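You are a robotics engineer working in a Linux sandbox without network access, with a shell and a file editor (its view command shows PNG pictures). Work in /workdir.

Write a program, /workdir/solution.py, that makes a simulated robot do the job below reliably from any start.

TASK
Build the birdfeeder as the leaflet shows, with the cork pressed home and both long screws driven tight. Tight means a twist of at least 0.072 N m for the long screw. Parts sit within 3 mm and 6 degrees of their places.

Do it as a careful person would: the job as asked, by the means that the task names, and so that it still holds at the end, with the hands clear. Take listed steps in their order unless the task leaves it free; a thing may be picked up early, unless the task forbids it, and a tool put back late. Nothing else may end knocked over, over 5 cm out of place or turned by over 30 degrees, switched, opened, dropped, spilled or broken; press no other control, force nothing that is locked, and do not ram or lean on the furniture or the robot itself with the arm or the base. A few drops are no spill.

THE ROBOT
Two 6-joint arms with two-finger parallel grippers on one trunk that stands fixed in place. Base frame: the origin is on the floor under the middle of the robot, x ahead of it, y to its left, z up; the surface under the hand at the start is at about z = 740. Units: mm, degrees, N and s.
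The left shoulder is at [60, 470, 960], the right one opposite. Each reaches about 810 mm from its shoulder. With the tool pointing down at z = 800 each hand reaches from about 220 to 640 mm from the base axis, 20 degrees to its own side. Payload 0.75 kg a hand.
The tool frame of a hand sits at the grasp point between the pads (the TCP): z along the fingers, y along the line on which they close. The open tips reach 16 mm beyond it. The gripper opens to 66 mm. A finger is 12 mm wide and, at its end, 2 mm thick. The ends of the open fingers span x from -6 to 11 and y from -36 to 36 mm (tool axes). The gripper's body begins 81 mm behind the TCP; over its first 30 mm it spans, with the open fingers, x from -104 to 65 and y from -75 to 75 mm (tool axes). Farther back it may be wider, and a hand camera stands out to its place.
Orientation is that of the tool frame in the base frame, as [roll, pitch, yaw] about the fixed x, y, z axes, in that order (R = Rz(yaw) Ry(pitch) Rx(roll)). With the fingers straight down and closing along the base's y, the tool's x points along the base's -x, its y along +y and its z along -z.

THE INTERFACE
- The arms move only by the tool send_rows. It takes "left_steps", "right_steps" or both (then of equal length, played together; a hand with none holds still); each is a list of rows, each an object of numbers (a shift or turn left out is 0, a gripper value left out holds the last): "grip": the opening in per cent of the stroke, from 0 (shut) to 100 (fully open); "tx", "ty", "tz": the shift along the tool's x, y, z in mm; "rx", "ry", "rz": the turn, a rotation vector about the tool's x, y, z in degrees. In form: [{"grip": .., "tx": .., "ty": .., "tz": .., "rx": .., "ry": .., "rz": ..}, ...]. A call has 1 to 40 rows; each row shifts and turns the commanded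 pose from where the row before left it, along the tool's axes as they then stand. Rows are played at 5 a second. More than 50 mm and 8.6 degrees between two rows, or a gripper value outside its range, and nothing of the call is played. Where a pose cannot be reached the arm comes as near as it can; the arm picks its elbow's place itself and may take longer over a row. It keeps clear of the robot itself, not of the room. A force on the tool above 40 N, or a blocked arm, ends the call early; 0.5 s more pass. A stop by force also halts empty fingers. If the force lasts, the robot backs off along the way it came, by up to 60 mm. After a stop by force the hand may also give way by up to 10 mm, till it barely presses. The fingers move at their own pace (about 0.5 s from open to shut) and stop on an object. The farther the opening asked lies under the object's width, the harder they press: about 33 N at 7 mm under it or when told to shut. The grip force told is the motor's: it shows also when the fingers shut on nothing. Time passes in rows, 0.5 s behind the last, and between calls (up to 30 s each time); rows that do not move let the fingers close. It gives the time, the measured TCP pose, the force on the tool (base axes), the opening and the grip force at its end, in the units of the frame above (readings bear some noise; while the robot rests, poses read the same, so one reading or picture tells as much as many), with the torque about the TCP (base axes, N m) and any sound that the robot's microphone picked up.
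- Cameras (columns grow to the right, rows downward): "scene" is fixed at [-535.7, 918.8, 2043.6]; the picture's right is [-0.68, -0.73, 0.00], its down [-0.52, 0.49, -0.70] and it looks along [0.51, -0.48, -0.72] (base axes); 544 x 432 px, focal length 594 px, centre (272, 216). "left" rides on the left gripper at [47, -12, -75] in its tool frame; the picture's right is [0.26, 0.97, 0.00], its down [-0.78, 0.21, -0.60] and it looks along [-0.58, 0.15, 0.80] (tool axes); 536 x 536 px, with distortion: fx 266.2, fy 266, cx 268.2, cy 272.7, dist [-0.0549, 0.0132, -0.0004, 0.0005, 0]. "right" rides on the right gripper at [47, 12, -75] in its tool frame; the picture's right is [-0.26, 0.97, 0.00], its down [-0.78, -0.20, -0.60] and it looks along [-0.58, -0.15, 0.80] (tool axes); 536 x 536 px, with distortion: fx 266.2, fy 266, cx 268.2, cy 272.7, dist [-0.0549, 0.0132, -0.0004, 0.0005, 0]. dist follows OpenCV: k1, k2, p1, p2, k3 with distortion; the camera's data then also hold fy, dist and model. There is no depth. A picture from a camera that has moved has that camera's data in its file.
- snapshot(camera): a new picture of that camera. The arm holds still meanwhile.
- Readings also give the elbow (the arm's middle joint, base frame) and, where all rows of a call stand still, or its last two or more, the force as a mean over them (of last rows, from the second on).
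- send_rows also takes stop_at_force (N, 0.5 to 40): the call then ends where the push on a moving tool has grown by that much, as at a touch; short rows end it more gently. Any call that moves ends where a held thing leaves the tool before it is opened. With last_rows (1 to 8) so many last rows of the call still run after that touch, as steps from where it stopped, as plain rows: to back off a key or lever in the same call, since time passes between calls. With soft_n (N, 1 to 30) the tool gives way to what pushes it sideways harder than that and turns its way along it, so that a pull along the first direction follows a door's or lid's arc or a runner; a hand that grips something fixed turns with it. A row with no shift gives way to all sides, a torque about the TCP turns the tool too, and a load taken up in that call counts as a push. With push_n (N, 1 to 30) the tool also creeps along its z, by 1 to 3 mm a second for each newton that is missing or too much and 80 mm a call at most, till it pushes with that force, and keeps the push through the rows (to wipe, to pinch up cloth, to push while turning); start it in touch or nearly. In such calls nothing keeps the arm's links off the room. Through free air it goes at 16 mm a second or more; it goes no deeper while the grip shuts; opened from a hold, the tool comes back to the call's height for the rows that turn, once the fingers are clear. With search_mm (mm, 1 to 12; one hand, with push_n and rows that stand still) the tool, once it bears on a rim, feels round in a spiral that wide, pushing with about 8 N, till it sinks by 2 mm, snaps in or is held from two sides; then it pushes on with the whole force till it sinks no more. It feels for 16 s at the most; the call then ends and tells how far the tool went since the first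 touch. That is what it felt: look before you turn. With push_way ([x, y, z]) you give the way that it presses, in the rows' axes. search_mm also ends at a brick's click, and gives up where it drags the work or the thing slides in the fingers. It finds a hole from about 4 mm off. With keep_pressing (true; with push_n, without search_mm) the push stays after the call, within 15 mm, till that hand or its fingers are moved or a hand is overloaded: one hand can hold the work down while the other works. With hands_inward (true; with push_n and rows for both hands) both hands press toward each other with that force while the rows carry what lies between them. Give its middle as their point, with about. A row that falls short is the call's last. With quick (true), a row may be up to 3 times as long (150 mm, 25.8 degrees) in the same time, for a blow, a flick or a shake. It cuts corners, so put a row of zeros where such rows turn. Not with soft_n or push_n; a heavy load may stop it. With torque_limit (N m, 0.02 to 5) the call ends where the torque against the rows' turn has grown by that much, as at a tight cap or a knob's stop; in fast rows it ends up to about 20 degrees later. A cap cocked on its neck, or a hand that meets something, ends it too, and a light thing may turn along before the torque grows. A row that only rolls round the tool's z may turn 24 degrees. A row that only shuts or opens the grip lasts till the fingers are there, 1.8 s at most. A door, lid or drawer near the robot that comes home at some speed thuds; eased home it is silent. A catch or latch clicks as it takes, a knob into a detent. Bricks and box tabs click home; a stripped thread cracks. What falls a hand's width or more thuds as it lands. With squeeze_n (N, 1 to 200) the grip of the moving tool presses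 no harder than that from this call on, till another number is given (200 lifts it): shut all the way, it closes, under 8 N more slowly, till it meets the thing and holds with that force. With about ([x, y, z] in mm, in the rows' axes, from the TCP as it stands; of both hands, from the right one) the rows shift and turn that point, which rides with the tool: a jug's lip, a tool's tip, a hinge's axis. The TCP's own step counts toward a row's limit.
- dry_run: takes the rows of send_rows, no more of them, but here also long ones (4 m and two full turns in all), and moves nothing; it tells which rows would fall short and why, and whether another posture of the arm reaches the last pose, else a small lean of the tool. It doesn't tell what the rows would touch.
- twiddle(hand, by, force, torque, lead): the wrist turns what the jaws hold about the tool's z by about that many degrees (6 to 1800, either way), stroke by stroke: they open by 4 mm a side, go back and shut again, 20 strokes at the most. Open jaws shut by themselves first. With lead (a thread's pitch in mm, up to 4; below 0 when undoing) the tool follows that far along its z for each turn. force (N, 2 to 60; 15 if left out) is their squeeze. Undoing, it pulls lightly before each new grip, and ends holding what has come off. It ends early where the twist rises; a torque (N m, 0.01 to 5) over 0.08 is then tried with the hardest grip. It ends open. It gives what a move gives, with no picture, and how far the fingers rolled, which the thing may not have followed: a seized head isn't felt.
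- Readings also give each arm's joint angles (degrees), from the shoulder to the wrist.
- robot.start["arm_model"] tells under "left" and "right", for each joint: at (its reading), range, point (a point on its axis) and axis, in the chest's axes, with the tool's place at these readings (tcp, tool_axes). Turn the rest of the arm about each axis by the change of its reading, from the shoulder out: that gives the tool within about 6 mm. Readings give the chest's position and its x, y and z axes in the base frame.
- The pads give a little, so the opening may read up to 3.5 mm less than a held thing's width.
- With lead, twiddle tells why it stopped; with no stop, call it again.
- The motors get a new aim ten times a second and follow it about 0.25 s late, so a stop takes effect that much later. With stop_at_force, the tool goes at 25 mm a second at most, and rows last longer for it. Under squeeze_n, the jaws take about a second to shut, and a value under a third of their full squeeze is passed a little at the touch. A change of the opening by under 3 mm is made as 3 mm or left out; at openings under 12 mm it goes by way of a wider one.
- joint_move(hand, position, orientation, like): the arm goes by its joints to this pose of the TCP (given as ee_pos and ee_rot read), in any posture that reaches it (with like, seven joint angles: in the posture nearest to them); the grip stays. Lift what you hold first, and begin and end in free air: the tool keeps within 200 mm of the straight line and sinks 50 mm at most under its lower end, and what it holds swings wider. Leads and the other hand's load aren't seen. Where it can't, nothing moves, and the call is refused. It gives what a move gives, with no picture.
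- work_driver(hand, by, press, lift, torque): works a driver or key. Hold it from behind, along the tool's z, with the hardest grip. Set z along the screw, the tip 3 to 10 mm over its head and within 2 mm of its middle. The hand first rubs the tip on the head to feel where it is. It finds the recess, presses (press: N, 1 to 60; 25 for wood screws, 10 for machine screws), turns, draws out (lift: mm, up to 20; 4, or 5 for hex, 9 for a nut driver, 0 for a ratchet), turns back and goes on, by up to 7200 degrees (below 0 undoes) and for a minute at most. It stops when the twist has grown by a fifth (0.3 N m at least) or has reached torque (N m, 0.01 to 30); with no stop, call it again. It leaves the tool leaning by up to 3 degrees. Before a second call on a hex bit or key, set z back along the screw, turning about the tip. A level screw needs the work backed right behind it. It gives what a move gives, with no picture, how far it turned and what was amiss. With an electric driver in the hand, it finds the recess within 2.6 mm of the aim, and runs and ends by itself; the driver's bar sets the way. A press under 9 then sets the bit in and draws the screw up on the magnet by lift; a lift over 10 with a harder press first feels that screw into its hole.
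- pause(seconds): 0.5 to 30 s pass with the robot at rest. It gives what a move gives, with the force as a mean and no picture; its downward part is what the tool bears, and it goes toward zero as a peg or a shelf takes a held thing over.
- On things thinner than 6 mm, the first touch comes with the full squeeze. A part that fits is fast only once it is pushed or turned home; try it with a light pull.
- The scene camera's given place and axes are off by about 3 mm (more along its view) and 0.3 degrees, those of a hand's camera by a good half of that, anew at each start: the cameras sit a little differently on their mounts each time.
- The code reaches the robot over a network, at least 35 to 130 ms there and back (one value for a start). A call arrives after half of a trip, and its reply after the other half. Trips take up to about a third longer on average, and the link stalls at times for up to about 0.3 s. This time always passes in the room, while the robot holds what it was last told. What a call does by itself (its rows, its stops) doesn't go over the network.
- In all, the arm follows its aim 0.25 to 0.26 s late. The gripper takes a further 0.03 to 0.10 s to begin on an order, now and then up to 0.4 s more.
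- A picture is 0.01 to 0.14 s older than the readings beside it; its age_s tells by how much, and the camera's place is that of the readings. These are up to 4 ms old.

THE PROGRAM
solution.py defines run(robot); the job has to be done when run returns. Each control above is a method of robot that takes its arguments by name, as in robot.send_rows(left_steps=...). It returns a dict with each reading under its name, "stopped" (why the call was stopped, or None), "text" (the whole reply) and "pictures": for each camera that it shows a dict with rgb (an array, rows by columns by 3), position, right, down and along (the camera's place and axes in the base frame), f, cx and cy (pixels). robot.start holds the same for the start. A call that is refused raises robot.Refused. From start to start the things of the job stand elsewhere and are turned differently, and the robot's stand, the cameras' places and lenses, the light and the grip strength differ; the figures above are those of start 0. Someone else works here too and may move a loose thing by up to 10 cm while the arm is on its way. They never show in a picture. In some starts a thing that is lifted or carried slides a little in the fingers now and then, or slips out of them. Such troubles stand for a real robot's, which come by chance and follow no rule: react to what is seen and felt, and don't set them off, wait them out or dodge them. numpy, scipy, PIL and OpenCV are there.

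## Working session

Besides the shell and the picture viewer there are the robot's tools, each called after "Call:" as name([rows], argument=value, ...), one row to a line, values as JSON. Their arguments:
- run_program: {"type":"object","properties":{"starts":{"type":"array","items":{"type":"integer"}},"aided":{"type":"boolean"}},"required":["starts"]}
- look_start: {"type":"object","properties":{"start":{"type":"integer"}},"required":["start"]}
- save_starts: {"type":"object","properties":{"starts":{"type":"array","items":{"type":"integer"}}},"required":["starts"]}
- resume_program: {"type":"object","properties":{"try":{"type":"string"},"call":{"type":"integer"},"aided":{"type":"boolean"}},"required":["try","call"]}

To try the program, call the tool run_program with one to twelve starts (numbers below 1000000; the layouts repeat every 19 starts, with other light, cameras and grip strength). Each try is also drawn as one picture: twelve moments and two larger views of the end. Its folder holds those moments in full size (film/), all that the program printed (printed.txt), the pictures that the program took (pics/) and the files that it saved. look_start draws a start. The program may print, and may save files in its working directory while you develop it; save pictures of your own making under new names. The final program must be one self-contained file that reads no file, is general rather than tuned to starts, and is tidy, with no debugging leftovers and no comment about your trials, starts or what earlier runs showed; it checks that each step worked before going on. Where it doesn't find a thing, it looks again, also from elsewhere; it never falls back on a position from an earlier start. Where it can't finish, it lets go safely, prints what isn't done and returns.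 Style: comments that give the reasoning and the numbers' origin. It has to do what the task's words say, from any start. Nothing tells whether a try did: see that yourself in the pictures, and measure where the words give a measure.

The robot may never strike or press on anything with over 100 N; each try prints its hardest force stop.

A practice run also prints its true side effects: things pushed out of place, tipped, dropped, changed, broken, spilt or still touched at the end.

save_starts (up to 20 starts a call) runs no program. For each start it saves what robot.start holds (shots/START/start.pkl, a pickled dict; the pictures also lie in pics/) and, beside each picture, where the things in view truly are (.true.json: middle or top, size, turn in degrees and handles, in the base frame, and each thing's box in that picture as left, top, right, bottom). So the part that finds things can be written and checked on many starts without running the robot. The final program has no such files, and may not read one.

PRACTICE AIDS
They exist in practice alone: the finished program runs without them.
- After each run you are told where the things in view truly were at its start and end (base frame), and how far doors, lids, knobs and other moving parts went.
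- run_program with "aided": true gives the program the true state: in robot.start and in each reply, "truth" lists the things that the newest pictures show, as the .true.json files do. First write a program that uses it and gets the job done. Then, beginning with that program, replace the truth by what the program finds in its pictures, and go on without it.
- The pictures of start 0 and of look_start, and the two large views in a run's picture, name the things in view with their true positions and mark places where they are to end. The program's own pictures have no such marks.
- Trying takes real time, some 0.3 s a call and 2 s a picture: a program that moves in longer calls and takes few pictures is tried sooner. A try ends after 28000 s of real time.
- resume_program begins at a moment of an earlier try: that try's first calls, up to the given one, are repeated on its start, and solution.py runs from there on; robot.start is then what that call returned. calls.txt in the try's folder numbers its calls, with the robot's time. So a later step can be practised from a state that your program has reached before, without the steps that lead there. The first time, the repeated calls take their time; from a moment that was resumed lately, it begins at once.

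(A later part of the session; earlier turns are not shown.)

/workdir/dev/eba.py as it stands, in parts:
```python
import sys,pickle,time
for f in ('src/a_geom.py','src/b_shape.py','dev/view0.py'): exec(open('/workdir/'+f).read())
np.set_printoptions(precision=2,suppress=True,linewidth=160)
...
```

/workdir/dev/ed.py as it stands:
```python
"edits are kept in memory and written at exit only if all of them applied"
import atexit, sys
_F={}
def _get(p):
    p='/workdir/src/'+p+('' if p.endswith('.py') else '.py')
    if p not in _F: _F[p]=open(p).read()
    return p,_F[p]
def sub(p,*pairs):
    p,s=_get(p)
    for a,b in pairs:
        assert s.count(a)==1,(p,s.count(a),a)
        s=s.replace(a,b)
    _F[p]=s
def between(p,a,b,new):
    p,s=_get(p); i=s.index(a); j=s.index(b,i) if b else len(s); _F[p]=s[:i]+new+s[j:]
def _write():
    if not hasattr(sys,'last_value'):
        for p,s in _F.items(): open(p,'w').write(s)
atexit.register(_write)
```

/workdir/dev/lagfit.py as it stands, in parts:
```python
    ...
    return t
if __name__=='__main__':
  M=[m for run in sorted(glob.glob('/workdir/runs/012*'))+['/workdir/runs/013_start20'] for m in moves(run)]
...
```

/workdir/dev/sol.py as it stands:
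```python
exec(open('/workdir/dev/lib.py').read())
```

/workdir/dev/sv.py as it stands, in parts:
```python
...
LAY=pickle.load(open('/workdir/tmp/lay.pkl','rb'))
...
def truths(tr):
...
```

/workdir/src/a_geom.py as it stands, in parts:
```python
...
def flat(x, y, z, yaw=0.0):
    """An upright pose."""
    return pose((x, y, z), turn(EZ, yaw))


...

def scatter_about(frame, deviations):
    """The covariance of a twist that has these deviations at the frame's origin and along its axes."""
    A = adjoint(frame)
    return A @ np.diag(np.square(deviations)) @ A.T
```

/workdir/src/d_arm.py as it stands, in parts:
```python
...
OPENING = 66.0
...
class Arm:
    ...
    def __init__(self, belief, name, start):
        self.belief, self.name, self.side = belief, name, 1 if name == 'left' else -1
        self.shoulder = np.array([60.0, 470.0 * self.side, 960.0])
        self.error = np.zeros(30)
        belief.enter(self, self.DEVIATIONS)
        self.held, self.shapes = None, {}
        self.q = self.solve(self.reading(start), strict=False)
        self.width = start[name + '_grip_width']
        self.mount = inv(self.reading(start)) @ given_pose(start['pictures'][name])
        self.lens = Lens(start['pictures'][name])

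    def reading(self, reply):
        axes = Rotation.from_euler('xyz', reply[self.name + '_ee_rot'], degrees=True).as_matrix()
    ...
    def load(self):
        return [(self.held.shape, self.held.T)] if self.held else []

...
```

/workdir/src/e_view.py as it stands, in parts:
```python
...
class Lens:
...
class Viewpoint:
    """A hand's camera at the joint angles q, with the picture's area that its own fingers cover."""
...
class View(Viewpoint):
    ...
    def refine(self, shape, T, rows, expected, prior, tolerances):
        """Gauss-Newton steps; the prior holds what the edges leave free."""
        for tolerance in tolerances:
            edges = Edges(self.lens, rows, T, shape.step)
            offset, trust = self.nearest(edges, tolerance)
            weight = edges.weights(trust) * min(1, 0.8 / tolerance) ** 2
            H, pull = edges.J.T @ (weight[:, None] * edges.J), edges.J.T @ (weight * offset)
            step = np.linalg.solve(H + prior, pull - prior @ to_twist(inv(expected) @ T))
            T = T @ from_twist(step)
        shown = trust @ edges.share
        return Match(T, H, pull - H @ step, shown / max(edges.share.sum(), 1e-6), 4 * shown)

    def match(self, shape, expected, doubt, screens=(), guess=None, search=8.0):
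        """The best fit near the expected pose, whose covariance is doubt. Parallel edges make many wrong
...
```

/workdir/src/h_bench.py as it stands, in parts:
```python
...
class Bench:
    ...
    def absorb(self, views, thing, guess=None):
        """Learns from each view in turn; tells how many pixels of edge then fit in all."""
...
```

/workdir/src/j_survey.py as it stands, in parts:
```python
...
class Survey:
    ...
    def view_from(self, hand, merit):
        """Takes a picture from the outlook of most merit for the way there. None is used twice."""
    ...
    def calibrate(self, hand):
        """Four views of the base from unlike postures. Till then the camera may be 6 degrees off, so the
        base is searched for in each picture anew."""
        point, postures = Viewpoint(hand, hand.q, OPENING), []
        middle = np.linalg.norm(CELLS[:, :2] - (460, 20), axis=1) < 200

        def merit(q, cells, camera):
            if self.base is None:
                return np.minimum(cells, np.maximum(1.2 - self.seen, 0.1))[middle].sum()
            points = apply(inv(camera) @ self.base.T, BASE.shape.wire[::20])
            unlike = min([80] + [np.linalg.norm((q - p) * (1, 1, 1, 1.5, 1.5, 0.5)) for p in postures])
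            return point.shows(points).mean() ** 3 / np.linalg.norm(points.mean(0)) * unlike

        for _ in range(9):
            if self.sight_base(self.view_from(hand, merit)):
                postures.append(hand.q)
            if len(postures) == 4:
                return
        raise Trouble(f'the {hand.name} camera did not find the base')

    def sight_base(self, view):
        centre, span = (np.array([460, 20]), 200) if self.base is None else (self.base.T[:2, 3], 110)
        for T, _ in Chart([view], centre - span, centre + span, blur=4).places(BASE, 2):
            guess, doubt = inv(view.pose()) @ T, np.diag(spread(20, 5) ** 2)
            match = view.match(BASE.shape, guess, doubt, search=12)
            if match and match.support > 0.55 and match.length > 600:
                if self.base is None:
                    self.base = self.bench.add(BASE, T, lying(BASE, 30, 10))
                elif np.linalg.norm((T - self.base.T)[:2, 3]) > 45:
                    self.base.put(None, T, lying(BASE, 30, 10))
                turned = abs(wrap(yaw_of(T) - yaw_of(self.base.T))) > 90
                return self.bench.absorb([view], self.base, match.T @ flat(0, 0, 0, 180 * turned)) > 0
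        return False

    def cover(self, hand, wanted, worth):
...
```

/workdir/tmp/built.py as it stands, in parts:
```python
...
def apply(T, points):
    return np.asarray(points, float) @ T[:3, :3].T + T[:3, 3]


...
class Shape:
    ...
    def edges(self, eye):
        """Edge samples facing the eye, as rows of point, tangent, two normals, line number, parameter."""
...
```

```bash
cd /workdir && cat src/m_job.py; cat dev/harness.py tmp/stub.py
```

```text
# ----------------------------------------------------------------------------
# The job.
# ----------------------------------------------------------------------------
# The base is where neither arm reaches all of it, so it is drawn near, with its ridge across the
# robot's front: there the left arm reaches both gables' seats and the right arm the roof's.
SITE = np.array([338.0, 30.0])
TIGHT = 0.072            # N m, as the task asks
WRIST_FRICTION = 0.12    # N m; with nothing to resist, the wrist's twist reads up to 0.08
FOOTPRINT = Shape([box(-110, 110, -107.3, 107.3, 0, 28, False)], step=8)


class Job(Handling):
    def __init__(self, robot):
        super().__init__(robot)
        self.fast = []        # the cork once it is home, and the screws once they are tight

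    def loose(self):
        return [t for t in self.bench.things if t.parent is None and t.kind in SEATS]

    def seats(self, kind, feeder=None):
        feeder = self.feeder(kind) if feeder is None else feeder
        taken = [t.seat for t in self.bench.of(kind) if t.seat is not None]
        free = [seat for seat in SEATS[kind] if all(np.linalg.norm((seat - other)[:3, 3]) > 10 for other in taken)]
        # A screw slides the last part of its way by itself: lower down, the fingers would meet the hanger.
        short = 58 if kind is SCREW else 0
        return [Goal(feeder @ seat @ likeness, kind.entry, seat, likeness, short) for seat in free for likeness in likenesses(kind)]

    def spots(self, thing, way=()):
        """Free places on the table, off the base's way, from which a hand can later take the thing to its seat."""
        kind, at = thing.kind, thing.pose()[:2, 3]
        seats, onward = self.seats(kind, way[-1] if way else None), []
        for hand, grasp in itertools.product(self.bench.hands, grasps(kind)):
            cost = grasp.cost + min(strain(hand, shifted(seat.T @ grasp.T, (seat.entry + HOVER) * EZ)) for seat in seats)
            if cost < 8 and not grasp.rough:
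                onward.append((cost, hand, grasp))
        onward = sorted(onward, key=lambda option: option[0])[:40]
        solids = self.bench.solids([thing]) + [(FOOTPRINT, T) for T in way]
        grid = [np.array([x, y]) for x in range(265, 581, 35) for y in range(-440, 521, 40)]
        goals = []
        for xy, yaw in itertools.product(grid, range(0, kind.symmetry, 45)):
            T = flat(*xy, TABLE, yaw) @ kind.rests[0]
            if all(gap(thing.shape, T, *solid, 25) >= 25 for solid in solids):
                later = min((cost + strain(hand, T @ grasp.T) for cost, hand, grasp in onward), default=0)
                goals.append(Goal(T, 0, cost=later + np.linalg.norm(xy - at) / 200 + (max(310 - xy[0], 0) / 40) ** 2))
        goals.sort(key=lambda goal: goal.cost)
        return [Goal(goal.T @ likeness, 0, cost=goal.cost) for goal in goals[:120] for likeness in likenesses(kind)]

    def recover(self):
        """After trouble: notes what has left the fingers, and draws the hands back from what they touch."""
        for hand in self.bench.hands:
            thing = hand.held
            if thing and not hand.grasp.holds(hand.width):
                thing.pass_to(None, spread(10, 10))
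                thing.lost, hand.held = True, None
            if self.bench.space(hand, postures=[]).room(hand.q, hand.width, hand.load()) < 10:
                hand.go(shifted(hand.pose(), 30 * EZ) if hand.held else hand.standoff(hand.pose(), 40), touch=True)

    def persist(self, what, done, step, tries=8):
        """Repeats a step, which goes on from however things then stand, till done() holds."""
        for _ in range(tries):
            if done():
                return
            checkpoint(self, what)  # DEV
            try:
                for thing in self.bench.things:
                    if thing.lost:
                        self.survey.find_again(thing)
                if not done():
                    step()
            except Trouble as trouble:
                print(f'{what}: {trouble}')
                note('TROUBLE', what, trouble)  # DEV
                self.recover()
        if not done():
            raise Trouble(f'gave up on {what}')

    def move(self, thing, goals):
        """Takes the thing, if it is not held yet, to one of the goals; False if no grasp serves for any."""
        chosen = plan(self.bench, thing, goals)
        if chosen:
            hand, grasp, goal = chosen
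            if hand.held is None:
                self.take(hand, thing, grasp)
            if hand.held is thing:
                (self.set_down if goal.seat is None else self.seat)(hand, goal)
        return bool(chosen)

    def fit(self, kind):
        """Seats one more part of the kind; one that no grasp takes there directly goes by way of the table."""
        waiting = [t for t in self.bench.of(kind) if t.seat is None]
        thing = min(waiting, key=lambda t: -t.pose()[0, 3])

        def step():
            if not self.move(thing, self.seats(kind)) and not self.move(thing, self.spots(thing)):
                raise Trouble('it is out of reach')

        self.persist(f'the {kind.name}', lambda: thing.seat is not None, step)

    def fit_all(self, kind):
        while any(thing.seat is None for thing in self.bench.of(kind)):
            self.fit(kind)

    def ways(self):
        """Ways for the base to a site, as (cost, poses, loose things in the way); the cheapest is returned."""
        start, loose = self.base.pose(), self.loose()
        fixed = self.bench.solids(loose + [self.base])
        margins = [min(6, gap(FOOTPRINT, start, *solid) - 1) for solid in fixed]
        nearest = wrap(-90 - yaw_of(start), 180)
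        options = []
        for dx, dy, turned, bend, (begin, end) in itertools.product(
                (-10, 0, 10, 25), range(-50, 31, 10), [nearest] + [nearest - math.copysign(180, nearest)] * (abs(nearest) > 50),
                ((0, 0), (0, -40), (0, 40), (-50, 0)), ((0, 1), (0, 0.5), (0.5, 1))[:3 if abs(nearest) > 15 else 1]):
            cost = (dx / 12) ** 2 + (dy / 20) ** 2 + abs(turned) / 60 + np.abs(bend).sum() / 80 + 0.3 * (end - begin < 1)
            options.append((cost, SITE + (dx, dy), turned, np.array(bend), begin, end))
        best = (math.inf, None, None)
        for cost, site, turned, bend, begin, end in sorted(options, key=lambda option: option[0]):
            if cost >= best[0]:
                break
            way = [flat(*start[:2, 3] + t * (site - start[:2, 3]) + 4 * t * (1 - t) * bend, TABLE,
                        yaw_of(start) + turned * np.clip((t - begin) / (end - begin), 0, 1)) for t in np.linspace(0, 1, 15)[1:]]
            onward = [shifted(way[-1], -by * EY) for by in (60, 120, 180)]
            if all(gap(FOOTPRINT, T, *solid, 6) >= margin for T in way[::-1] + onward for solid, margin in zip(fixed, margins)):
                blocking = [t for t in loose if any(gap(FOOTPRINT, T, t.shape, t.pose(), 12) < 12 for T in way)]
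                cost += sum(1 if t.kind is WEDGE else 4 for t in blocking)
                if cost < best[0]:
                    best = (cost, way, blocking)
        if best[1] is None:
            raise Trouble('there is no free way for the base')
        note('way', best[0], best[1][-1][:2, 3], [t.kind.name for t in best[2]])  # DEV
        return best[1:]

    def drag(self, way):
        """Takes the base by a wall and slides it as far along the way as one grasp allows."""
        options = []
        for hand in self.bench.hands:
            planner = Planner(self.bench, hand, self.base)
            for grasp in grasps(BASE):
                strains = [strain(hand, T @ grasp.T) for T in [self.base.pose()] + way]
                joints = [hand.joints_for(T @ grasp.T) for T in [self.base.pose()] + way]
                count = next((k for k, q in enumerate(joints) if q is None or k and np.abs(q - joints[k - 1]).max() > 40), len(joints)) - 1
                if count > 0:
                    # Pulled off its line of travel, the base twists in the fingers.
                    lever = np.cross(unit(way[-1][:3, 3] - self.base.pose()[:3, 3]), self.base.pose()[:3, :3] @ grasp.T[:3, 3])[2]
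                    cost = grasp.cost + max(strains[:count + 1]) + (lever / 50) ** 2 + (len(way) - count) + 8 * (count < len(way))
                    options.append((cost, planner, grasp, count))
        best, least = None, math.inf
        for cost, planner, grasp, count in sorted(options, key=lambda option: option[0]):
            if cost < least:
                last = way[count - 1] @ grasp.T
                cost += planner.taking(grasp) + planner.crowding(
                    planner.after, [(T @ grasp.T, grasp.opening, ()) for T in way[count - 1::-3]]
                    + [(planner.hand.standoff(last, grasp.depth + 10), grasp.opening, ())])
            if cost < least:
                best, least = (planner.hand, grasp, count), cost
        if best is None:
            raise Trouble('the base is out of reach')
        hand, grasp, count = best
        note('drag', hand.name, least, grasp.T[:3, 3], count)  # DEV
        self.bench.make_way(hand, [hand.joints_for(T @ grasp.T) for T in way[count - 1::-3]])
        if self.reach_for(hand, self.base, grasp):
            self.close_on(hand, self.base, grasp)
            hand.held = None
            try:
                path = [hand.joints_for(T @ inv(self.base.T), 1.0) for T in way[:count]]
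                hand.follow([q for q in path if q is not None], STEADY, touch=True)
            finally:
                hand.held = self.base
                self.let_go(hand, None, spread(1, 1))
                T = self.base.pose()
                self.base.put(None, flat(*T[:2, 3], TABLE, yaw_of(T)), lying(BASE, 4, 3))
            self.base.lost = not self.look([hand], self.base)
            note('dragged', self.base.T[:3, 3], yaw_of(self.base.T))  # DEV

    def base_near(self):
        T = self.base.pose()
        dx, dy = T[:2, 3] - SITE
        return not self.base.lost and -18 < dx < 32 and -58 < dy < 38 and abs(wrap(yaw_of(T) + 90, 180)) < 7

    def bring_base(self):
        def step():
            way, blocking = self.ways()
            blocking = [hand.held for hand in self.bench.hands if hand.held] + sorted(blocking, key=lambda t: t.kind is not WEDGE)
            if not blocking:
                self.drag(way)
            elif not (blocking[0].kind is WEDGE and self.move(blocking[0], self.seats(WEDGE))):
                if not self.move(blocking[0], self.spots(blocking[0], way)):
                    raise Trouble(f'the {blocking[0].kind.name} is in the way and out of reach')

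        self.persist('the base', self.base_near, step, 14)

    def touch(self, thing, touches, shove=np.zeros(3)):
        """Brings the fingers' ends to the best of some poses at the thing, from which they can also go on
        by the shove. Returns that hand and pose, or None if the thing was not where it was thought."""
        options = [(touch.cost + max(strain(hand, shifted(thing.pose() @ touch.T, by)) for by in (shove, 20 * EZ)), hand, touch)
                   for hand in self.bench.hands if hand.held is None for touch in touches]
        planners, best, least = {hand: Planner(self.bench, hand, thing) for hand in self.bench.hands}, None, 60.0
        for cost, hand, touch in sorted(options, key=lambda option: option[0]):
            if cost < least:
                poses = [shifted(thing.pose() @ touch.T, share * shove) for share in (0.33, 0.67, 1)]
                cost += planners[hand].taking(touch) + planners[hand].crowding(planners[hand].after, [(T, touch.opening, ()) for T in poses])
            if cost < least:
                best, least = (hand, touch), cost
        if best is None:
            raise Trouble(f'the {thing.kind.name} is out of reach')
        note('touch', best[0].name, least, tw(inv(DOWN_T) @ best[1].T)[3:])  # DEV
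        self.bench.make_way(best[0], [best[0].joints_for(shifted(thing.pose() @ best[1].T, shove))])
        return best if self.reach_for(best[0], thing, best[1]) else None

    def press(self, hand, force):
        """Presses straight down; tells whether something snapped. The robot's own pressing ends at 30 N. For
        more, the hand is sent 60 mm down, which the force stop cuts short at some 50 N."""
        way = hand.firm_way()
        if force <= 30:
            reply = hand.send([{}] * 12, push_n=force, push_way=way.tolist())
        else:
            reply = hand.send([dict(zip(('tx', 'ty', 'tz'), (force / 8 * way).tolist()))] * 8)
        note('press', force, reply['stopped'], reply[hand.name + '_force'])  # DEV
        hand.withdraw(-35 * way)
        return 'snap' in (reply.get('heard') or '')

    def press_cork(self):
        """The cork snaps as it goes home, and the loose roof may slide under the push."""
        (cork,), (roof,) = self.bench.of(CORK), self.bench.of(ROOF)
        touches = [Grasp((0, 0, 26 + 5 * abs(math.sin(pitch * DEG))), yaw, pitch, 0, 14, 14, 12, cost=(pitch / 12) ** 2)
                   for yaw in range(0, 360, 30) for pitch in range(-30, 31, 10)]
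        forces = iter((30, 50, 60, 70, 70, 70))

        def step():
            self.fit_all(ROOF)
            hand, touch = self.touch(cork, touches) or (None, None)
            if hand:
                force = next(forces)
                snapped = self.press(hand, force)
                hand.go(hand.standoff(hand.pose(), 30), width=OPENING)
                self.belief.loosen(roof.block, lying(ROOF, 2, 1))
                self.belief.loosen(cork.block, spread((0.5, 0.5, 2), (2, 2, 0.1)))
                self.review(roof, self.base, cork)
                # Home, the cap's underside lies on the ridge; vision then has it within a millimetre.
                proud = (cork.T - inv(roof.seat) @ cork.seat)[2, 3]
                note('pressed', snapped, proud, tw(inv(roof.seat) @ roof.T))  # DEV
                if snapped or force > 50 and proud < 1:
                    self.fast.append(cork)
                if misfit(roof.shape, roof.T, roof.seat).max() > 1.8:
                    roof.seat = None

        self.persist('pressing the cork', lambda: cork in self.fast, step, 5)
        self.fit_all(ROOF)

    def heads(self, screw, shove=np.zeros(3)):
        """The driver's poses on the screw's head."""
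        head = flat(*apply(screw.pose(), (0, 0, SCREW_LENGTH)) + shove)
        return [Goal(head @ flat(0, 0, 0, yaw), 0, np.eye(4), flat(0, 0, 0, yaw), kept=True) for yaw in range(0, 360, 30)]

    def short_of_reach(self, limit):
        """How far the feeder has to go to the right for the right arm to stand the driver on both screws
        within that limit of strain."""
        hand, grasp = self.bench.right, grasps(DRIVER)[0]
        for by in range(0, 300, 5):
            hovers = [[shifted(goal.T @ grasp.T, HOVER * EZ) for goal in self.heads(screw, -by * EY)] for screw in self.bench.of(SCREW)]
            if all(min(strain(hand, T) for T in poses) < limit for poses in hovers):
                return by
        raise Trouble('the driver cannot reach the screws')

    def push_feeder(self):
        """Both open fingers push low on the end wall, which keeps the feeder straight."""
        def step():
            end = math.copysign(1, self.base.pose()[1, 0])
            touches = [Grasp((end * 119, 0, 14), 90 + 90 * end * s, s * pitch, 0, OPENING, OPENING, 20, cost=-2)
                       for s in SIGNS for pitch in (35, 45, 55)]
            distance = self.short_of_reach(0.2)
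            shove = -end * self.base.pose()[:3, 0]
            hand, touch = self.touch(self.base, touches, (distance + 7) * shove) or (None, None)
            if hand:
                start = self.base.pose()
                try:
                    hand.go(shifted(start @ touch.T, (distance + 7) * shove), STEADY / 2, touch=True)
                finally:
                    gone = max((hand.pose() - start @ touch.T)[:3, 3] @ shove - 7, 0)
                    self.base.put(None, shifted(start, gone * shove), lying(BASE, 4, 3))
                hand.go(hand.standoff(hand.pose(), 75))
                self.base.lost = not self.look([hand], self.base)
                note('pushed', self.base.T[:3, 3], yaw_of(self.base.T))  # DEV

        self.persist('pushing the feeder', lambda: not self.base.lost and self.short_of_reach(0.9) == 0, step, 4)

    def run_driver(self, approach):
        """The driver runs while its bit is pressed on, at some 250 degrees a second, till its clutch slips.
        The wrist then bears the screw's twist; tells whether that is enough."""
        hand = approach.hand
        way = hand.firm_way(hand.held.T[:3, 3])
        try:
            for _ in range(10):
                reply = hand.send([{}] * 10, push_n=8, push_way=way.tolist())
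                note('drive', reply['stopped'], reply[hand.name + '_wrist_torque'], reply[hand.name + '_force'], tw(inv(approach.place()) @ hand.held.pose()))  # DEV
                if reply['stopped'] or approach.miss() > 6:
                    return False
                if reply[hand.name + '_wrist_torque'][2] > TIGHT + WRIST_FRICTION and approach.height() < -4:
                    return True
            return False
        finally:
            hand.withdraw(-35 * way)

    def drive(self, screw):
        (driver,), (roof,), (hanger,) = (self.bench.of(kind) for kind in (DRIVER, ROOF, HANGER))

        def head():
            return flat(*apply(screw.pose(), (0, 0, SCREW_LENGTH)))

        def step():
            chosen = plan(self.bench, driver, self.heads(screw))
            if chosen is None:
                raise Trouble('the driver cannot reach')
            hand, grasp, goal = chosen
            if hand.held is None:
                self.take(hand, driver, grasp)
            if hand.held is driver:
                approach = Approach(self, hand, goal, head, [self.base, roof, hanger, screw])
                approach.align(5, 1.2)
                approach.observe()
                approach.align(4, 1.0)
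                approach.go(-3)
                if self.run_driver(approach):
                    self.fast.append(screw)
                else:
                    self.belief.loosen(screw.block, spread((0.5, 0.5, 2), (0.1, 0.1, 0.1)))

        self.persist('driving a screw', lambda: screw in self.fast, step, 5)

    def put_away(self, hand):
        """What the hand holds goes back where it came from, or onto a free place of the table."""
        thing = hand.held
        if thing:
            step = functools.partial(self.put_back, hand) if thing.home else lambda: self.move(thing, self.spots(thing))
            self.persist(f'putting the {thing.kind.name} away', lambda: hand.held is None, step, 4)

    def drive_screws(self):
        self.push_feeder()
        for screw in self.bench.of(SCREW):
            self.belief.loosen(screw.block, spread((0.1, 0.1, 0.5), (0.3, 0.3, 0.1)))
            self.review(screw, *self.bench.of(HANGER), *self.bench.of(ROOF))
            note('head', tw(inv(screw.seat) @ screw.T), sds(self.belief.doubt(self.base, screw)))  # DEV
        for screw in sorted(self.bench.of(SCREW), key=lambda screw: screw.pose()[1, 3]):
            self.drive(screw)
        self.put_away(self.bench.right)

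    def take_stock(self):
        self.survey.take_stock()
        self.base = self.survey.base

    def clear_hands(self):
        for hand in self.bench.hands:
            try:
                self.put_away(hand)
                self.bench.park(hand)
            except Trouble as trouble:
                print(f'Not clear: {trouble}')

    def run(self):
        steps = [('finding the kit', self.take_stock), ('placing the base', self.bring_base)]
        for kind in SEATS:
            steps.append((f'fitting the {kind.name}', functools.partial(self.fit_all, kind)))
            if kind is CORK:
                steps.append(('pressing the cork', self.press_cork))
        steps.append(('driving the screws', self.drive_screws))
        steps = steps[getattr(self, 'stage', 0):]  # DEV
        try:
            while steps:
                steps[0][1]()
                steps.pop(0)
                self.stage = getattr(self, 'stage', 0) + 1  # DEV
        except Trouble as trouble:
            print(f'Stopped: {trouble}. Not done: ' + ', '.join(name for name, _ in steps) + '.')
        self.clear_hands()
        if not steps:
            print('The birdfeeder is built.')


def run(robot):
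    Job(robot).run()
"dev only: runs the job with logging and checkpoints; tmp/resume.txt names a checkpoint to go on from"
import sys, os, pickle, time, traceback, json
sys.path.insert(0,'/workdir/dev')
import sol, wrap as W
import numpy as np
def consts():
    C={}
    for n,v in vars(sol).items():
        if isinstance(v,sol.Kind): C[n]=v; C[n+'.shape']=v.shape
    return C
class Pk(pickle.Pickler):
    def __init__(s,f,robot): super().__init__(f); s.ids={id(v):n for n,v in consts().items()}; s.ids[id(robot)]='robot'
    def persistent_id(s,o): return s.ids.get(id(o))
class Un(pickle.Unpickler):
    def __init__(s,f,robot): super().__init__(f); s.C=dict(consts(),robot=robot)
    def persistent_load(s,n): return s.C[n]
def save(job,what):
    r=job.bench.robot; sol.note('=====',what); views=job.survey.views; job.survey.views=[]
    shapes=[h.shapes for h in job.bench.hands]
    for h in job.bench.hands: h.shapes={}
    with open(f'ck{r.n}.pk','wb') as f: Pk(f,r).dump(job)
    for h,s in zip(job.bench.hands,shapes): h.shapes=s
    job.survey.views=views
    stop=cfg().get('stop'); ctypes.CDLL('libc.so.6').malloc_trim(0)
    if open('notes.txt').read().count('TROUBLE')>=cfg().get('troubles',99): raise Stop
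    if stop and stop in what: raise Stop
class Stop(BaseException): pass
def cfg():
    try: return json.load(open('/workdir/tmp/cfg.json'))
    except Exception: return {}
def restore(path,robot):
    with open(path,'rb') as f: return Un(f,robot).load()
import fcntl, ctypes
_find=sol.Survey.find
def find(s,*a,**k):
    with open('/workdir/tmp/lock%d'%(os.getpid()%2),'w') as f:
        try: return _find(s,*a,**k)
        finally: ctypes.CDLL('libc.so.6').malloc_trim(0)
sol.Survey.find=find
def run(robot,main=None):
    robot=W.Log(robot); sol.CLOCK[0]=robot; sol.NOTEF[0]=open('notes.txt','w'); sol.CHECK[0]=save; sol.FITF[0]=open('fits.pk','wb'); t0=time.time(); c0=time.process_time()
    ck=cfg().get('resume')
    if ck and robot.start['t']>0:
        job=restore('/workdir/runs/'+ck,robot); robot.n=int(ck.split('ck')[-1][:-3])
        if 'stage' in cfg(): job.stage=cfg()['stage']
        exec(cfg().get('patch',''),vars(sol),{'job':job})
    else: job=sol.Job(robot)
    try: (main or (lambda j: j.run() if hasattr(j,'run') else j.build()))(job)
    except Stop: print('stopped by cfg')
    except Exception: print(traceback.format_exc()[-900:])
    print('calls',robot.n,'sim %.0f real %.0f cpu %.0f'%(robot.last['t'],time.time()-t0,time.process_time()-c0),'MB',__import__('resource').getrusage(0).ru_maxrss//1024)
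import sys
sys.path.insert(0,'/workdir/dev')
from harness import run
```

```bash
cd /workdir && cat dev/c38.py; cat dev/plantest.py; cat dev/pt.sh; cat dev/fake.py
```

```text
exec(open('/workdir/dev/sv.py').read())
r=Replay('/workdir/runs/'+sys.argv[1]); job=Job(r); S=job.survey; ims=[]
print([t for t in r.start.get('truth',[]) if 'base' in t['name']])
old=Survey.sight_base
def sb(self,view):
    centre, span = (np.array([460, 20]), 200) if self.base is None else (self.base.T[:2, 3], 110)
    it=[]
    for T, sc in Chart([view], centre - span, centre + span, blur=4).places(BASE, 2):
        guess, doubt = inv(view.pose()) @ T, np.diag(spread(20, 5) ** 2)
        m = view.match(BASE.shape, guess, doubt, search=12)
        print(r.n,T[:2,3],yaw_of(T),'%.2f'%sc,m and '%.2f %d'%(m.support,m.length),'grain %.1f'%view.grain)
        if m and not it: it.append((BASE.shape,m.T,(),(0,255,255)))
    ims.append(overlay(view,it,1,label=str(r.n)))
    ok=old(self,view); print(ok); return ok
Survey.sight_base=sb
try: S.take_stock()
except BaseException as e: print(repr(e))
sheet(ims[:9],3,'/workdir/tmp/a.png')
"offline: the whole job with a perfect world (no pictures)"
exec(open('/workdir/dev/sv.py').read())
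from fake import Fake
import traceback
Hand.lag=lambda s,q,way: np.zeros(6)
def open_to(s,w):
    if w==0: w=getattr(s,'next_size',0)
    s.send([{'grip':s.grip_of(w)}]); return w
Hand.open_to=open_to
_close=Handling.close_on
def close_on(s,hand,thing,grasp): hand.next_size=grasp.size; return _close(s,hand,thing,grasp)
Handling.close_on=close_on
def look(s,eyes,*things): s.bench.robot.n+=len(eyes); s.bench.robot.pics+=len(eyes); return True
Handling.look=look
_let=Handling.let_go
def let_go(s,hand,parent,dev):
    t=hand.held; _let(s,hand,parent,dev)
    if parent is s.base and t.kind in (ROOF,HANGER): t.T=shifted(t.T,2*EZ)
Handling.let_go=let_go
_wd=Hand.withdraw
def withdraw(s,by):
    _wd(s,by)
    if s.held is None: c=s.bench.of(CORK)[0]; c.T=pose((0,0,30.5)); s.bench.heard='snap'
Hand.withdraw=withdraw
Job.run_driver=lambda s,a:(a.hand.withdraw(-30*EZ),True)[1]
Survey.draw_outlooks=lambda s,h:[]
LEAF={0:(742,184,-87),1:(749,279,-100),2:(783,232,-86),3:(795,116,-88),4:(793,302,-91),5:(717,222,-96),6:(675,123,-86),7:(755,214,-91),8:(785,238,-87),9:(668,260,-99),10:(768,224,-99)}
def stock(s):
    b=s.bench; tr=truths(LAY[b.robot.layout]); sx=[T for k,T in tr if k is PANE_RACK][0][0,3]-490
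    x,y,a=LEAF.get(b.robot.layout,(740+sx,200,-90)); tr.append((LEAFLET,flat(x,y,740,a)))
    for k,T in tr:
        if k not in (PANE,SCREW,HAND_DRIVER):
            if k is PERCH: T=flat(*T[:2,3],746 if T[2,3]<750 else 755.7,yaw_of(T))
            s.fill(b.add(k,T,lying(k,1,1)))
    s.base=b.of(BASE)[0]; b.unseen=[]; b.park(b.left); b.park(b.right)
Survey.take_stock=stock
print_=print
for lay in map(int,sys.argv[1].split(',')):
    r=Fake(globals(),lay); r.layout=lay; r.pics=0; t0=time.time(); NOTEF[0]=open(f'/workdir/tmp/plan{lay}.txt','w')
    msgs=[]; print=lambda *a,**k: msgs.append(a[0])
    try: j=Job(r); j.run(); res=''
    except Trouble as e: res='TROUBLE '+str(e)
    except Exception: res=traceback.format_exc()
    L=open(f'/workdir/tmp/plan{lay}.txt').read().split('\n')
    print_(lay,res,set(msgs),'calls',r.n,'pics',r.pics,'sim %.0f'%r.t,'cpu %.0f'%(time.time()-t0),' '.join(l.split()[1][:3]+l.split()[2][0]+'%.0f'%float(l.split()[4]) for l in L if l.startswith('plan')),[l[4:] for l in L if l.startswith('way')][:1],flush=True)
cd /workdir; python dev/plantest.py ${1:-0,2,4,6,8,10,12,14,16,18} > tmp/pt_a.txt 2>&1 & cd /workdir; python dev/plantest.py ${2:-1,3,5,7,9,11,13,15,17} > tmp/pt_b.txt 2>&1; wait; cat tmp/pt_a.txt tmp/pt_b.txt
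"offline robot: ideal kinematics, blank pictures"
import pickle, numpy as np
class Fake:
    class Refused(Exception): pass
    def __init__(s,G,layout):
        s.G=G; s.start=pickle.load(open(f'/workdir/shots/{layout}/start.pkl','rb')); s.start['truth']=pickle.load(open('/workdir/tmp/lay.pkl','rb'))[layout]
        R=G['Rotation']; s.T={n:G['pose'](s.start[n+'_ee_pos'],R.from_euler('xyz',s.start[n+'_ee_rot'],degrees=True).as_matrix()) for n in('left','right')}
        s.w={n:66. for n in s.T}; s.t=0; s.n=0
        s.mount={n:G['inv'](s.T[n])@G['given_pose'](s.start['pictures'][n]) for n in s.T}
    def reply(s):
        R=s.G['Rotation']; r={'t':s.t,'stopped':None,'text':''}; s.n+=1
        for n,T in s.T.items():
            r[n+'_ee_pos']=T[:3,3].tolist(); r[n+'_ee_rot']=R.from_matrix(T[:3,:3]).as_euler('xyz',degrees=True).tolist(); r[n+'_grip_width']=s.w[n]; r[n+'_force']=[0,0,0]
        return r
    def joint_move(s,hand,position,orientation,like):
        s.T[hand]=s.G['pose'](position,s.G['Rotation'].from_euler('xyz',orientation,degrees=True).as_matrix()); s.t+=1; return s.reply()
    def send_rows(s,left_steps=None,right_steps=None,**k):
        for n,rows in(('left',left_steps),('right',right_steps)):
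            for r in rows or []:
                s.T[n]=s.T[n]@s.G['from_twist']([r.get(k,0) for k in('tx','ty','tz')]+[r.get(k,0)*np.pi/180 for k in('rx','ry','rz')])
                if 'grip' in r: s.w[n]=r['grip']*.66
        s.t+=.5+.2*len(left_steps or right_steps); return s.reply()
    def work_driver(s,**k): s.t+=10; return s.reply()
    def snapshot(s,camera):
        C=s.T[camera]@s.mount[camera]; s.n+=1
        return {'pictures':{camera:dict(s.start['pictures'][camera],position=C[:3,3],right=C[:3,0],down=C[:3,1],along=C[:3,2])}}
```

```bash
cd /workdir && cat > tmp/e.py <<'EOF'
exec(open('dev/ed.py').read())
sub('d_arm.py',
("""        self.lens = Lens(start['pictures'][name])
""","""        self.lens = Lens(start['pictures'][name])
        self.clarity = 1.0   # how clearly its camera shows edges, against a sharp one
"""))
sub('a_geom.py',("""



def scatter_about""","""

def scatter_about"""))
sub('e_view.py',
("""shown / max(edges.share.sum(), 1e-6), 4 * shown)""","""shown / max(edges.share.sum(), 1e-6) / self.arm.clarity, 4 * shown)"""))
sub('j_survey.py',
("""        base is searched for in each picture anew.\"\"\"
        point, postures = Viewpoint(hand, hand.q, OPENING), []
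""","""        base is searched for in each picture anew. A sharp camera gives it a support of 0.7.\"\"\"
        point, postures, supports = Viewpoint(hand, hand.q, OPENING), [], []
"""),
("""            if self.sight_base(self.view_from(hand, merit)):
                postures.append(hand.q)
            if len(postures) == 4:
                return
""","""            support = self.sight_base(self.view_from(hand, merit))
            if support:
                postures.append(hand.q)
                supports.append(support)
            if len(postures) == 4:
                hand.clarity = min(np.median(supports) / 0.7, 1.0)
                return
"""),
("""    def sight_base(self, view):
""","""    def sight_base(self, view):
        \"\"\"The support for the base in the view, or 0. Wrong fits stay under 0.4; a blurred right one has 0.45.\"\"\"
"""),
("match.support > 0.55 and match.length > 600","match.support > 0.42 and match.length > 500"),
("""                return self.bench.absorb([view], self.base, match.T @ flat(0, 0, 0, 180 * turned)) > 0
        return False
""","""                return match.support * (self.bench.absorb([view], self.base, match.T @ flat(0, 0, 0, 180 * turned)) > 0)
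        return 0
"""))
EOF
python tmp/e.py && time python dev/c38.py 027_start38 2>&1 | tail -30
```

```text
[{'name': 'feeder base', 'centre': [447.0, 30.0, 754.0], 'size': [220.0, 215.0, 28.0], 'yaw': -104.0, 'tilt': 0, 'foot_top_z': [740.0, 768.0]}]
5 [449.  27.] 79.09090909090908 0.40 0.59 1672 grain 2.4
5 [491.  18.] 79.09090909090908 0.15 0.59 1670 grain 2.4
0.5885465943055956
7 [438.77  29.83] 76.36363636363636 0.29 0.51 1134 grain 1.9
7 [480.77  20.83] 79.09090909090908 0.12 0.51 1134 grain 1.9
0.5073397426830822
9 [441.02  29.95] 76.36363636363636 0.27 0.49 987 grain 2.0
9 [480.02  17.95] 76.36363636363636 0.11 0.49 988 grain 2.0
0.4886727152119823
11 [440.54  29.37] 76.36363636363636 0.32 0.56 1579 grain 2.0
11 [482.54  20.37] 79.09090909090908 0.12 0.56 1577 grain 2.0
0.5620312636835206
End('14 wanted send_rows')
real	0m7.511s
user	0m7.279s
sys	0m0.173s
```

```bash
cd /workdir && cat dev/sv.py; python - <<'EOF'
import pickle, numpy as np
L=pickle.load(open('tmp/lay.pkl','rb'))
for k in sorted(L):
    print(k,' '.join('%s(%d,%d,%d)'%(t['name'].replace('feeder ','').replace(' ','')[:7],t['centre'][0],t['centre'][1],t.get('yaw',0)) for t in L[k] if any(n in t['name'] for n in ('base','wedge','gable','roof','cork','hanger','screw block'))))
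EOF
```

```text
exec(open('/workdir/dev/lib.py').read())
sys.path.insert(0,'/workdir/dev')
from wrap import *
LAY=pickle.load(open('/workdir/tmp/lay.pkl','rb'))
NAMES={'feeder base':BASE,'seed wedge':WEDGE,'feeder gable':GABLE,'clear pane':PANE,'feeder perch':PERCH,'green feeder roof':ROOF,'feeder hanger':HANGER,'filler cork':CORK,'long screw':SCREW,'electric cross screwdriver':DRIVER,'cross screwdriver':HAND_DRIVER}
def truths(tr):
    out=[]
    for t in tr:
        k=NAMES.get(t['name'])
        if k is None: continue
        z={PERCH:t['centre'][2],DRIVER:746,HAND_DRIVER:740}.get(k,t['foot_top_z'][0])
        out.append((k,flat(*t['centre'][:2],z,t['yaw'])))
    P=np.mean([T[:3,3] for k,T in out if k is PANE],0); sx,sy=round((P[0]-490)/50)*50,round((P[1]-265)/50)*50
    out+=[(PANE_RACK,flat(490+sx,265+sy,740,-90)),(PERCH_RACK,flat(320+sx,290+sy,740,-90)),(SCREW_BLOCK,flat(530+sx,-185+sy,740,-90)),(DRIVER_BLOCK,flat(530+sx,-374.3+sy,740,-90))]
    return out
def layout(run): return int(run.rstrip('/').split('start')[-1])%19
def views_of(run,n=None):
    r=Replay(run); b=Bench(r); V=[]
    for l in r.L:
        if l[0]=='snapshot':
            (nm,p),=unpack(l[2])['pictures'].items(); h=getattr(b,nm)
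            V.append((h,p,h.solve(given_pose(p)@inv(h.mount),strict=False)))
    return b,V[:n]
0 base(447,30,-104) seedwed(261,10,-78) gable(453,395,-99) gable(261,479,-115) greenro(255,-278,-84) hanger(411,-225,-105) fillerc(216,136,28)
1 base(467,62,90) seedwed(246,108,-82) gable(495,433,-121) gable(364,489,-107) greenro(312,-206,-90) hanger(444,-233,-96) fillerc(489,-102,147)
2 base(532,33,-82) seedwed(254,-25,-67) gable(478,474,-70) gable(337,467,-120) greenro(308,-235,-86) hanger(467,-261,-95) fillerc(592,-157,-120)
3 base(498,-21,-175) seedwed(408,261,-102) gable(512,352,-63) gable(392,377,-83) greenro(367,-282,-108) hanger(671,-225,-89) fillerc(258,-112,-75)
4 base(511,14,29) seedwed(309,90,-73) gable(456,488,-81) gable(335,442,-61) greenro(340,-278,-92) hanger(466,-258,-96) fillerc(322,-8,-100)
5 base(443,48,-79) seedwed(255,87,-109) gable(473,521,-72) gable(309,494,-82) greenro(305,-219,-92) hanger(428,-191,-85) fillerc(403,250,-101)
6 base(438,-23,-90) seedwed(247,4,-106) gable(499,350,-83) gable(273,407,-118) greenro(333,-361,-113) hanger(708,-209,23) fillerc(390,-194,177)
7 base(487,21,-146) seedwed(263,14,-86) gable(554,413,-104) gable(449,487,-106) greenro(340,-299,-89) hanger(463,-308,-93) fillerc(631,-182,-16)
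8 base(548,91,-87) seedwed(275,27,-173) gable(616,467,-72) gable(387,509,-127) greenro(345,-216,-86) hanger(528,-61,6) fillerc(384,-5,-96)
9 base(366,-57,-94) seedwed(198,43,-91) gable(414,361,-69) gable(259,395,-65) greenro(251,-312,-89) hanger(408,-365,-74) fillerc(418,-236,-179)
10 base(477,77,103) seedwed(286,160,-95) gable(541,487,-107) gable(423,447,-86) greenro(300,-227,-96) hanger(461,-195,-98) fillerc(288,-9,-72)
11 base(470,-36,-95) seedwed(270,-22,-121) gable(457,403,-81) gable(317,401,-65) greenro(387,-292,-99) hanger(637,-126,76) fillerc(262,-120,-20)
12 base(390,-54,6) seedwed(208,50,-88) gable(468,411,-69) gable(340,433,-107) greenro(276,-347,-109) hanger(641,-254,92) fillerc(231,-81,-57)
13 base(473,-37,101) seedwed(296,30,-96) gable(605,326,-97) gable(436,354,-91) greenro(295,-336,-93) hanger(447,-276,-97) fillerc(253,-65,-87)
14 base(429,-16,-81) seedwed(247,-9,-103) gable(533,421,-55) gable(264,389,-87) greenro(303,-339,-97) hanger(446,-258,-83) fillerc(592,11,-2)
15 base(537,51,-4) seedwed(289,132,-87) gable(651,432,-80) gable(509,474,-100) greenro(365,-224,-92) hanger(512,-234,85) fillerc(363,-7,-125)
16 base(508,32,-96) seedwed(324,-26,-58) gable(566,476,-120) gable(382,471,-89) greenro(346,-261,-94) hanger(649,-198,-115) fillerc(493,-221,-66)
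17 base(531,47,86) seedwed(307,53,-64) gable(589,406,-65) gable(381,448,-115) greenro(301,-242,-92) hanger(447,-173,-116) fillerc(375,-49,-91)
18 base(429,10,-114) seedwed(245,53,-87) gable(395,445,-56) gable(281,486,-95) greenro(266,-302,-102) hanger(416,-241,-95) fillerc(245,-129,-18)
```

```bash
cd /workdir && (bash dev/pt.sh 2,8,12,16 7,9,15,17 > tmp/pt.out 2>&1 &) ; cat > dev/top.py <<'EOF'
"top-down drawing of layouts"
exec(open('/workdir/dev/sv.py').read())
def top(items,label,S=0.5):
    im=np.full((int(720*S),int(1200*S),3),255,np.uint8)
    P=lambda p:np.int32(np.c_[(620-p[:,1])*S,(840-p[:,0])*S])
    for s in (-1,1): cv2.circle(im,tuple(P(np.array([[60,470*s,0]]))[0]),int(594*S),(200,200,200),1)
    cv2.line(im,*[tuple(p) for p in P(np.array([[175,-700,0],[175,700,0]]))],(150,150,150),1)
    for k,T in items:
        for p in k.shape.prisms:
            cv2.polylines(im,[cv2.convexHull(P(apply(T,p.corners)))],True,{'wood':(30,80,160),'green':(0,150,0),'pale':(0,170,200),'grey':(90,90,90),'red':(0,0,255)}[k.colour],1)
    cv2.putText(im,label,(5,20),0,.6,(0,0,0),1); return im
if __name__=='__main__':
    ims=[top(truths(LAY[int(l)]),l) for l in sys.argv[1].split(',')]
    while len(ims)%2: ims.append(ims[0]*0)
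    cv2.imwrite('/workdir/tmp/a.png',np.vstack([np.hstack(ims[i:i+2]) for i in range(0,len(ims),2)]))
EOF
python dev/top.py 2,7,8,9,12,15,16,17
```

```text
(no output)
```

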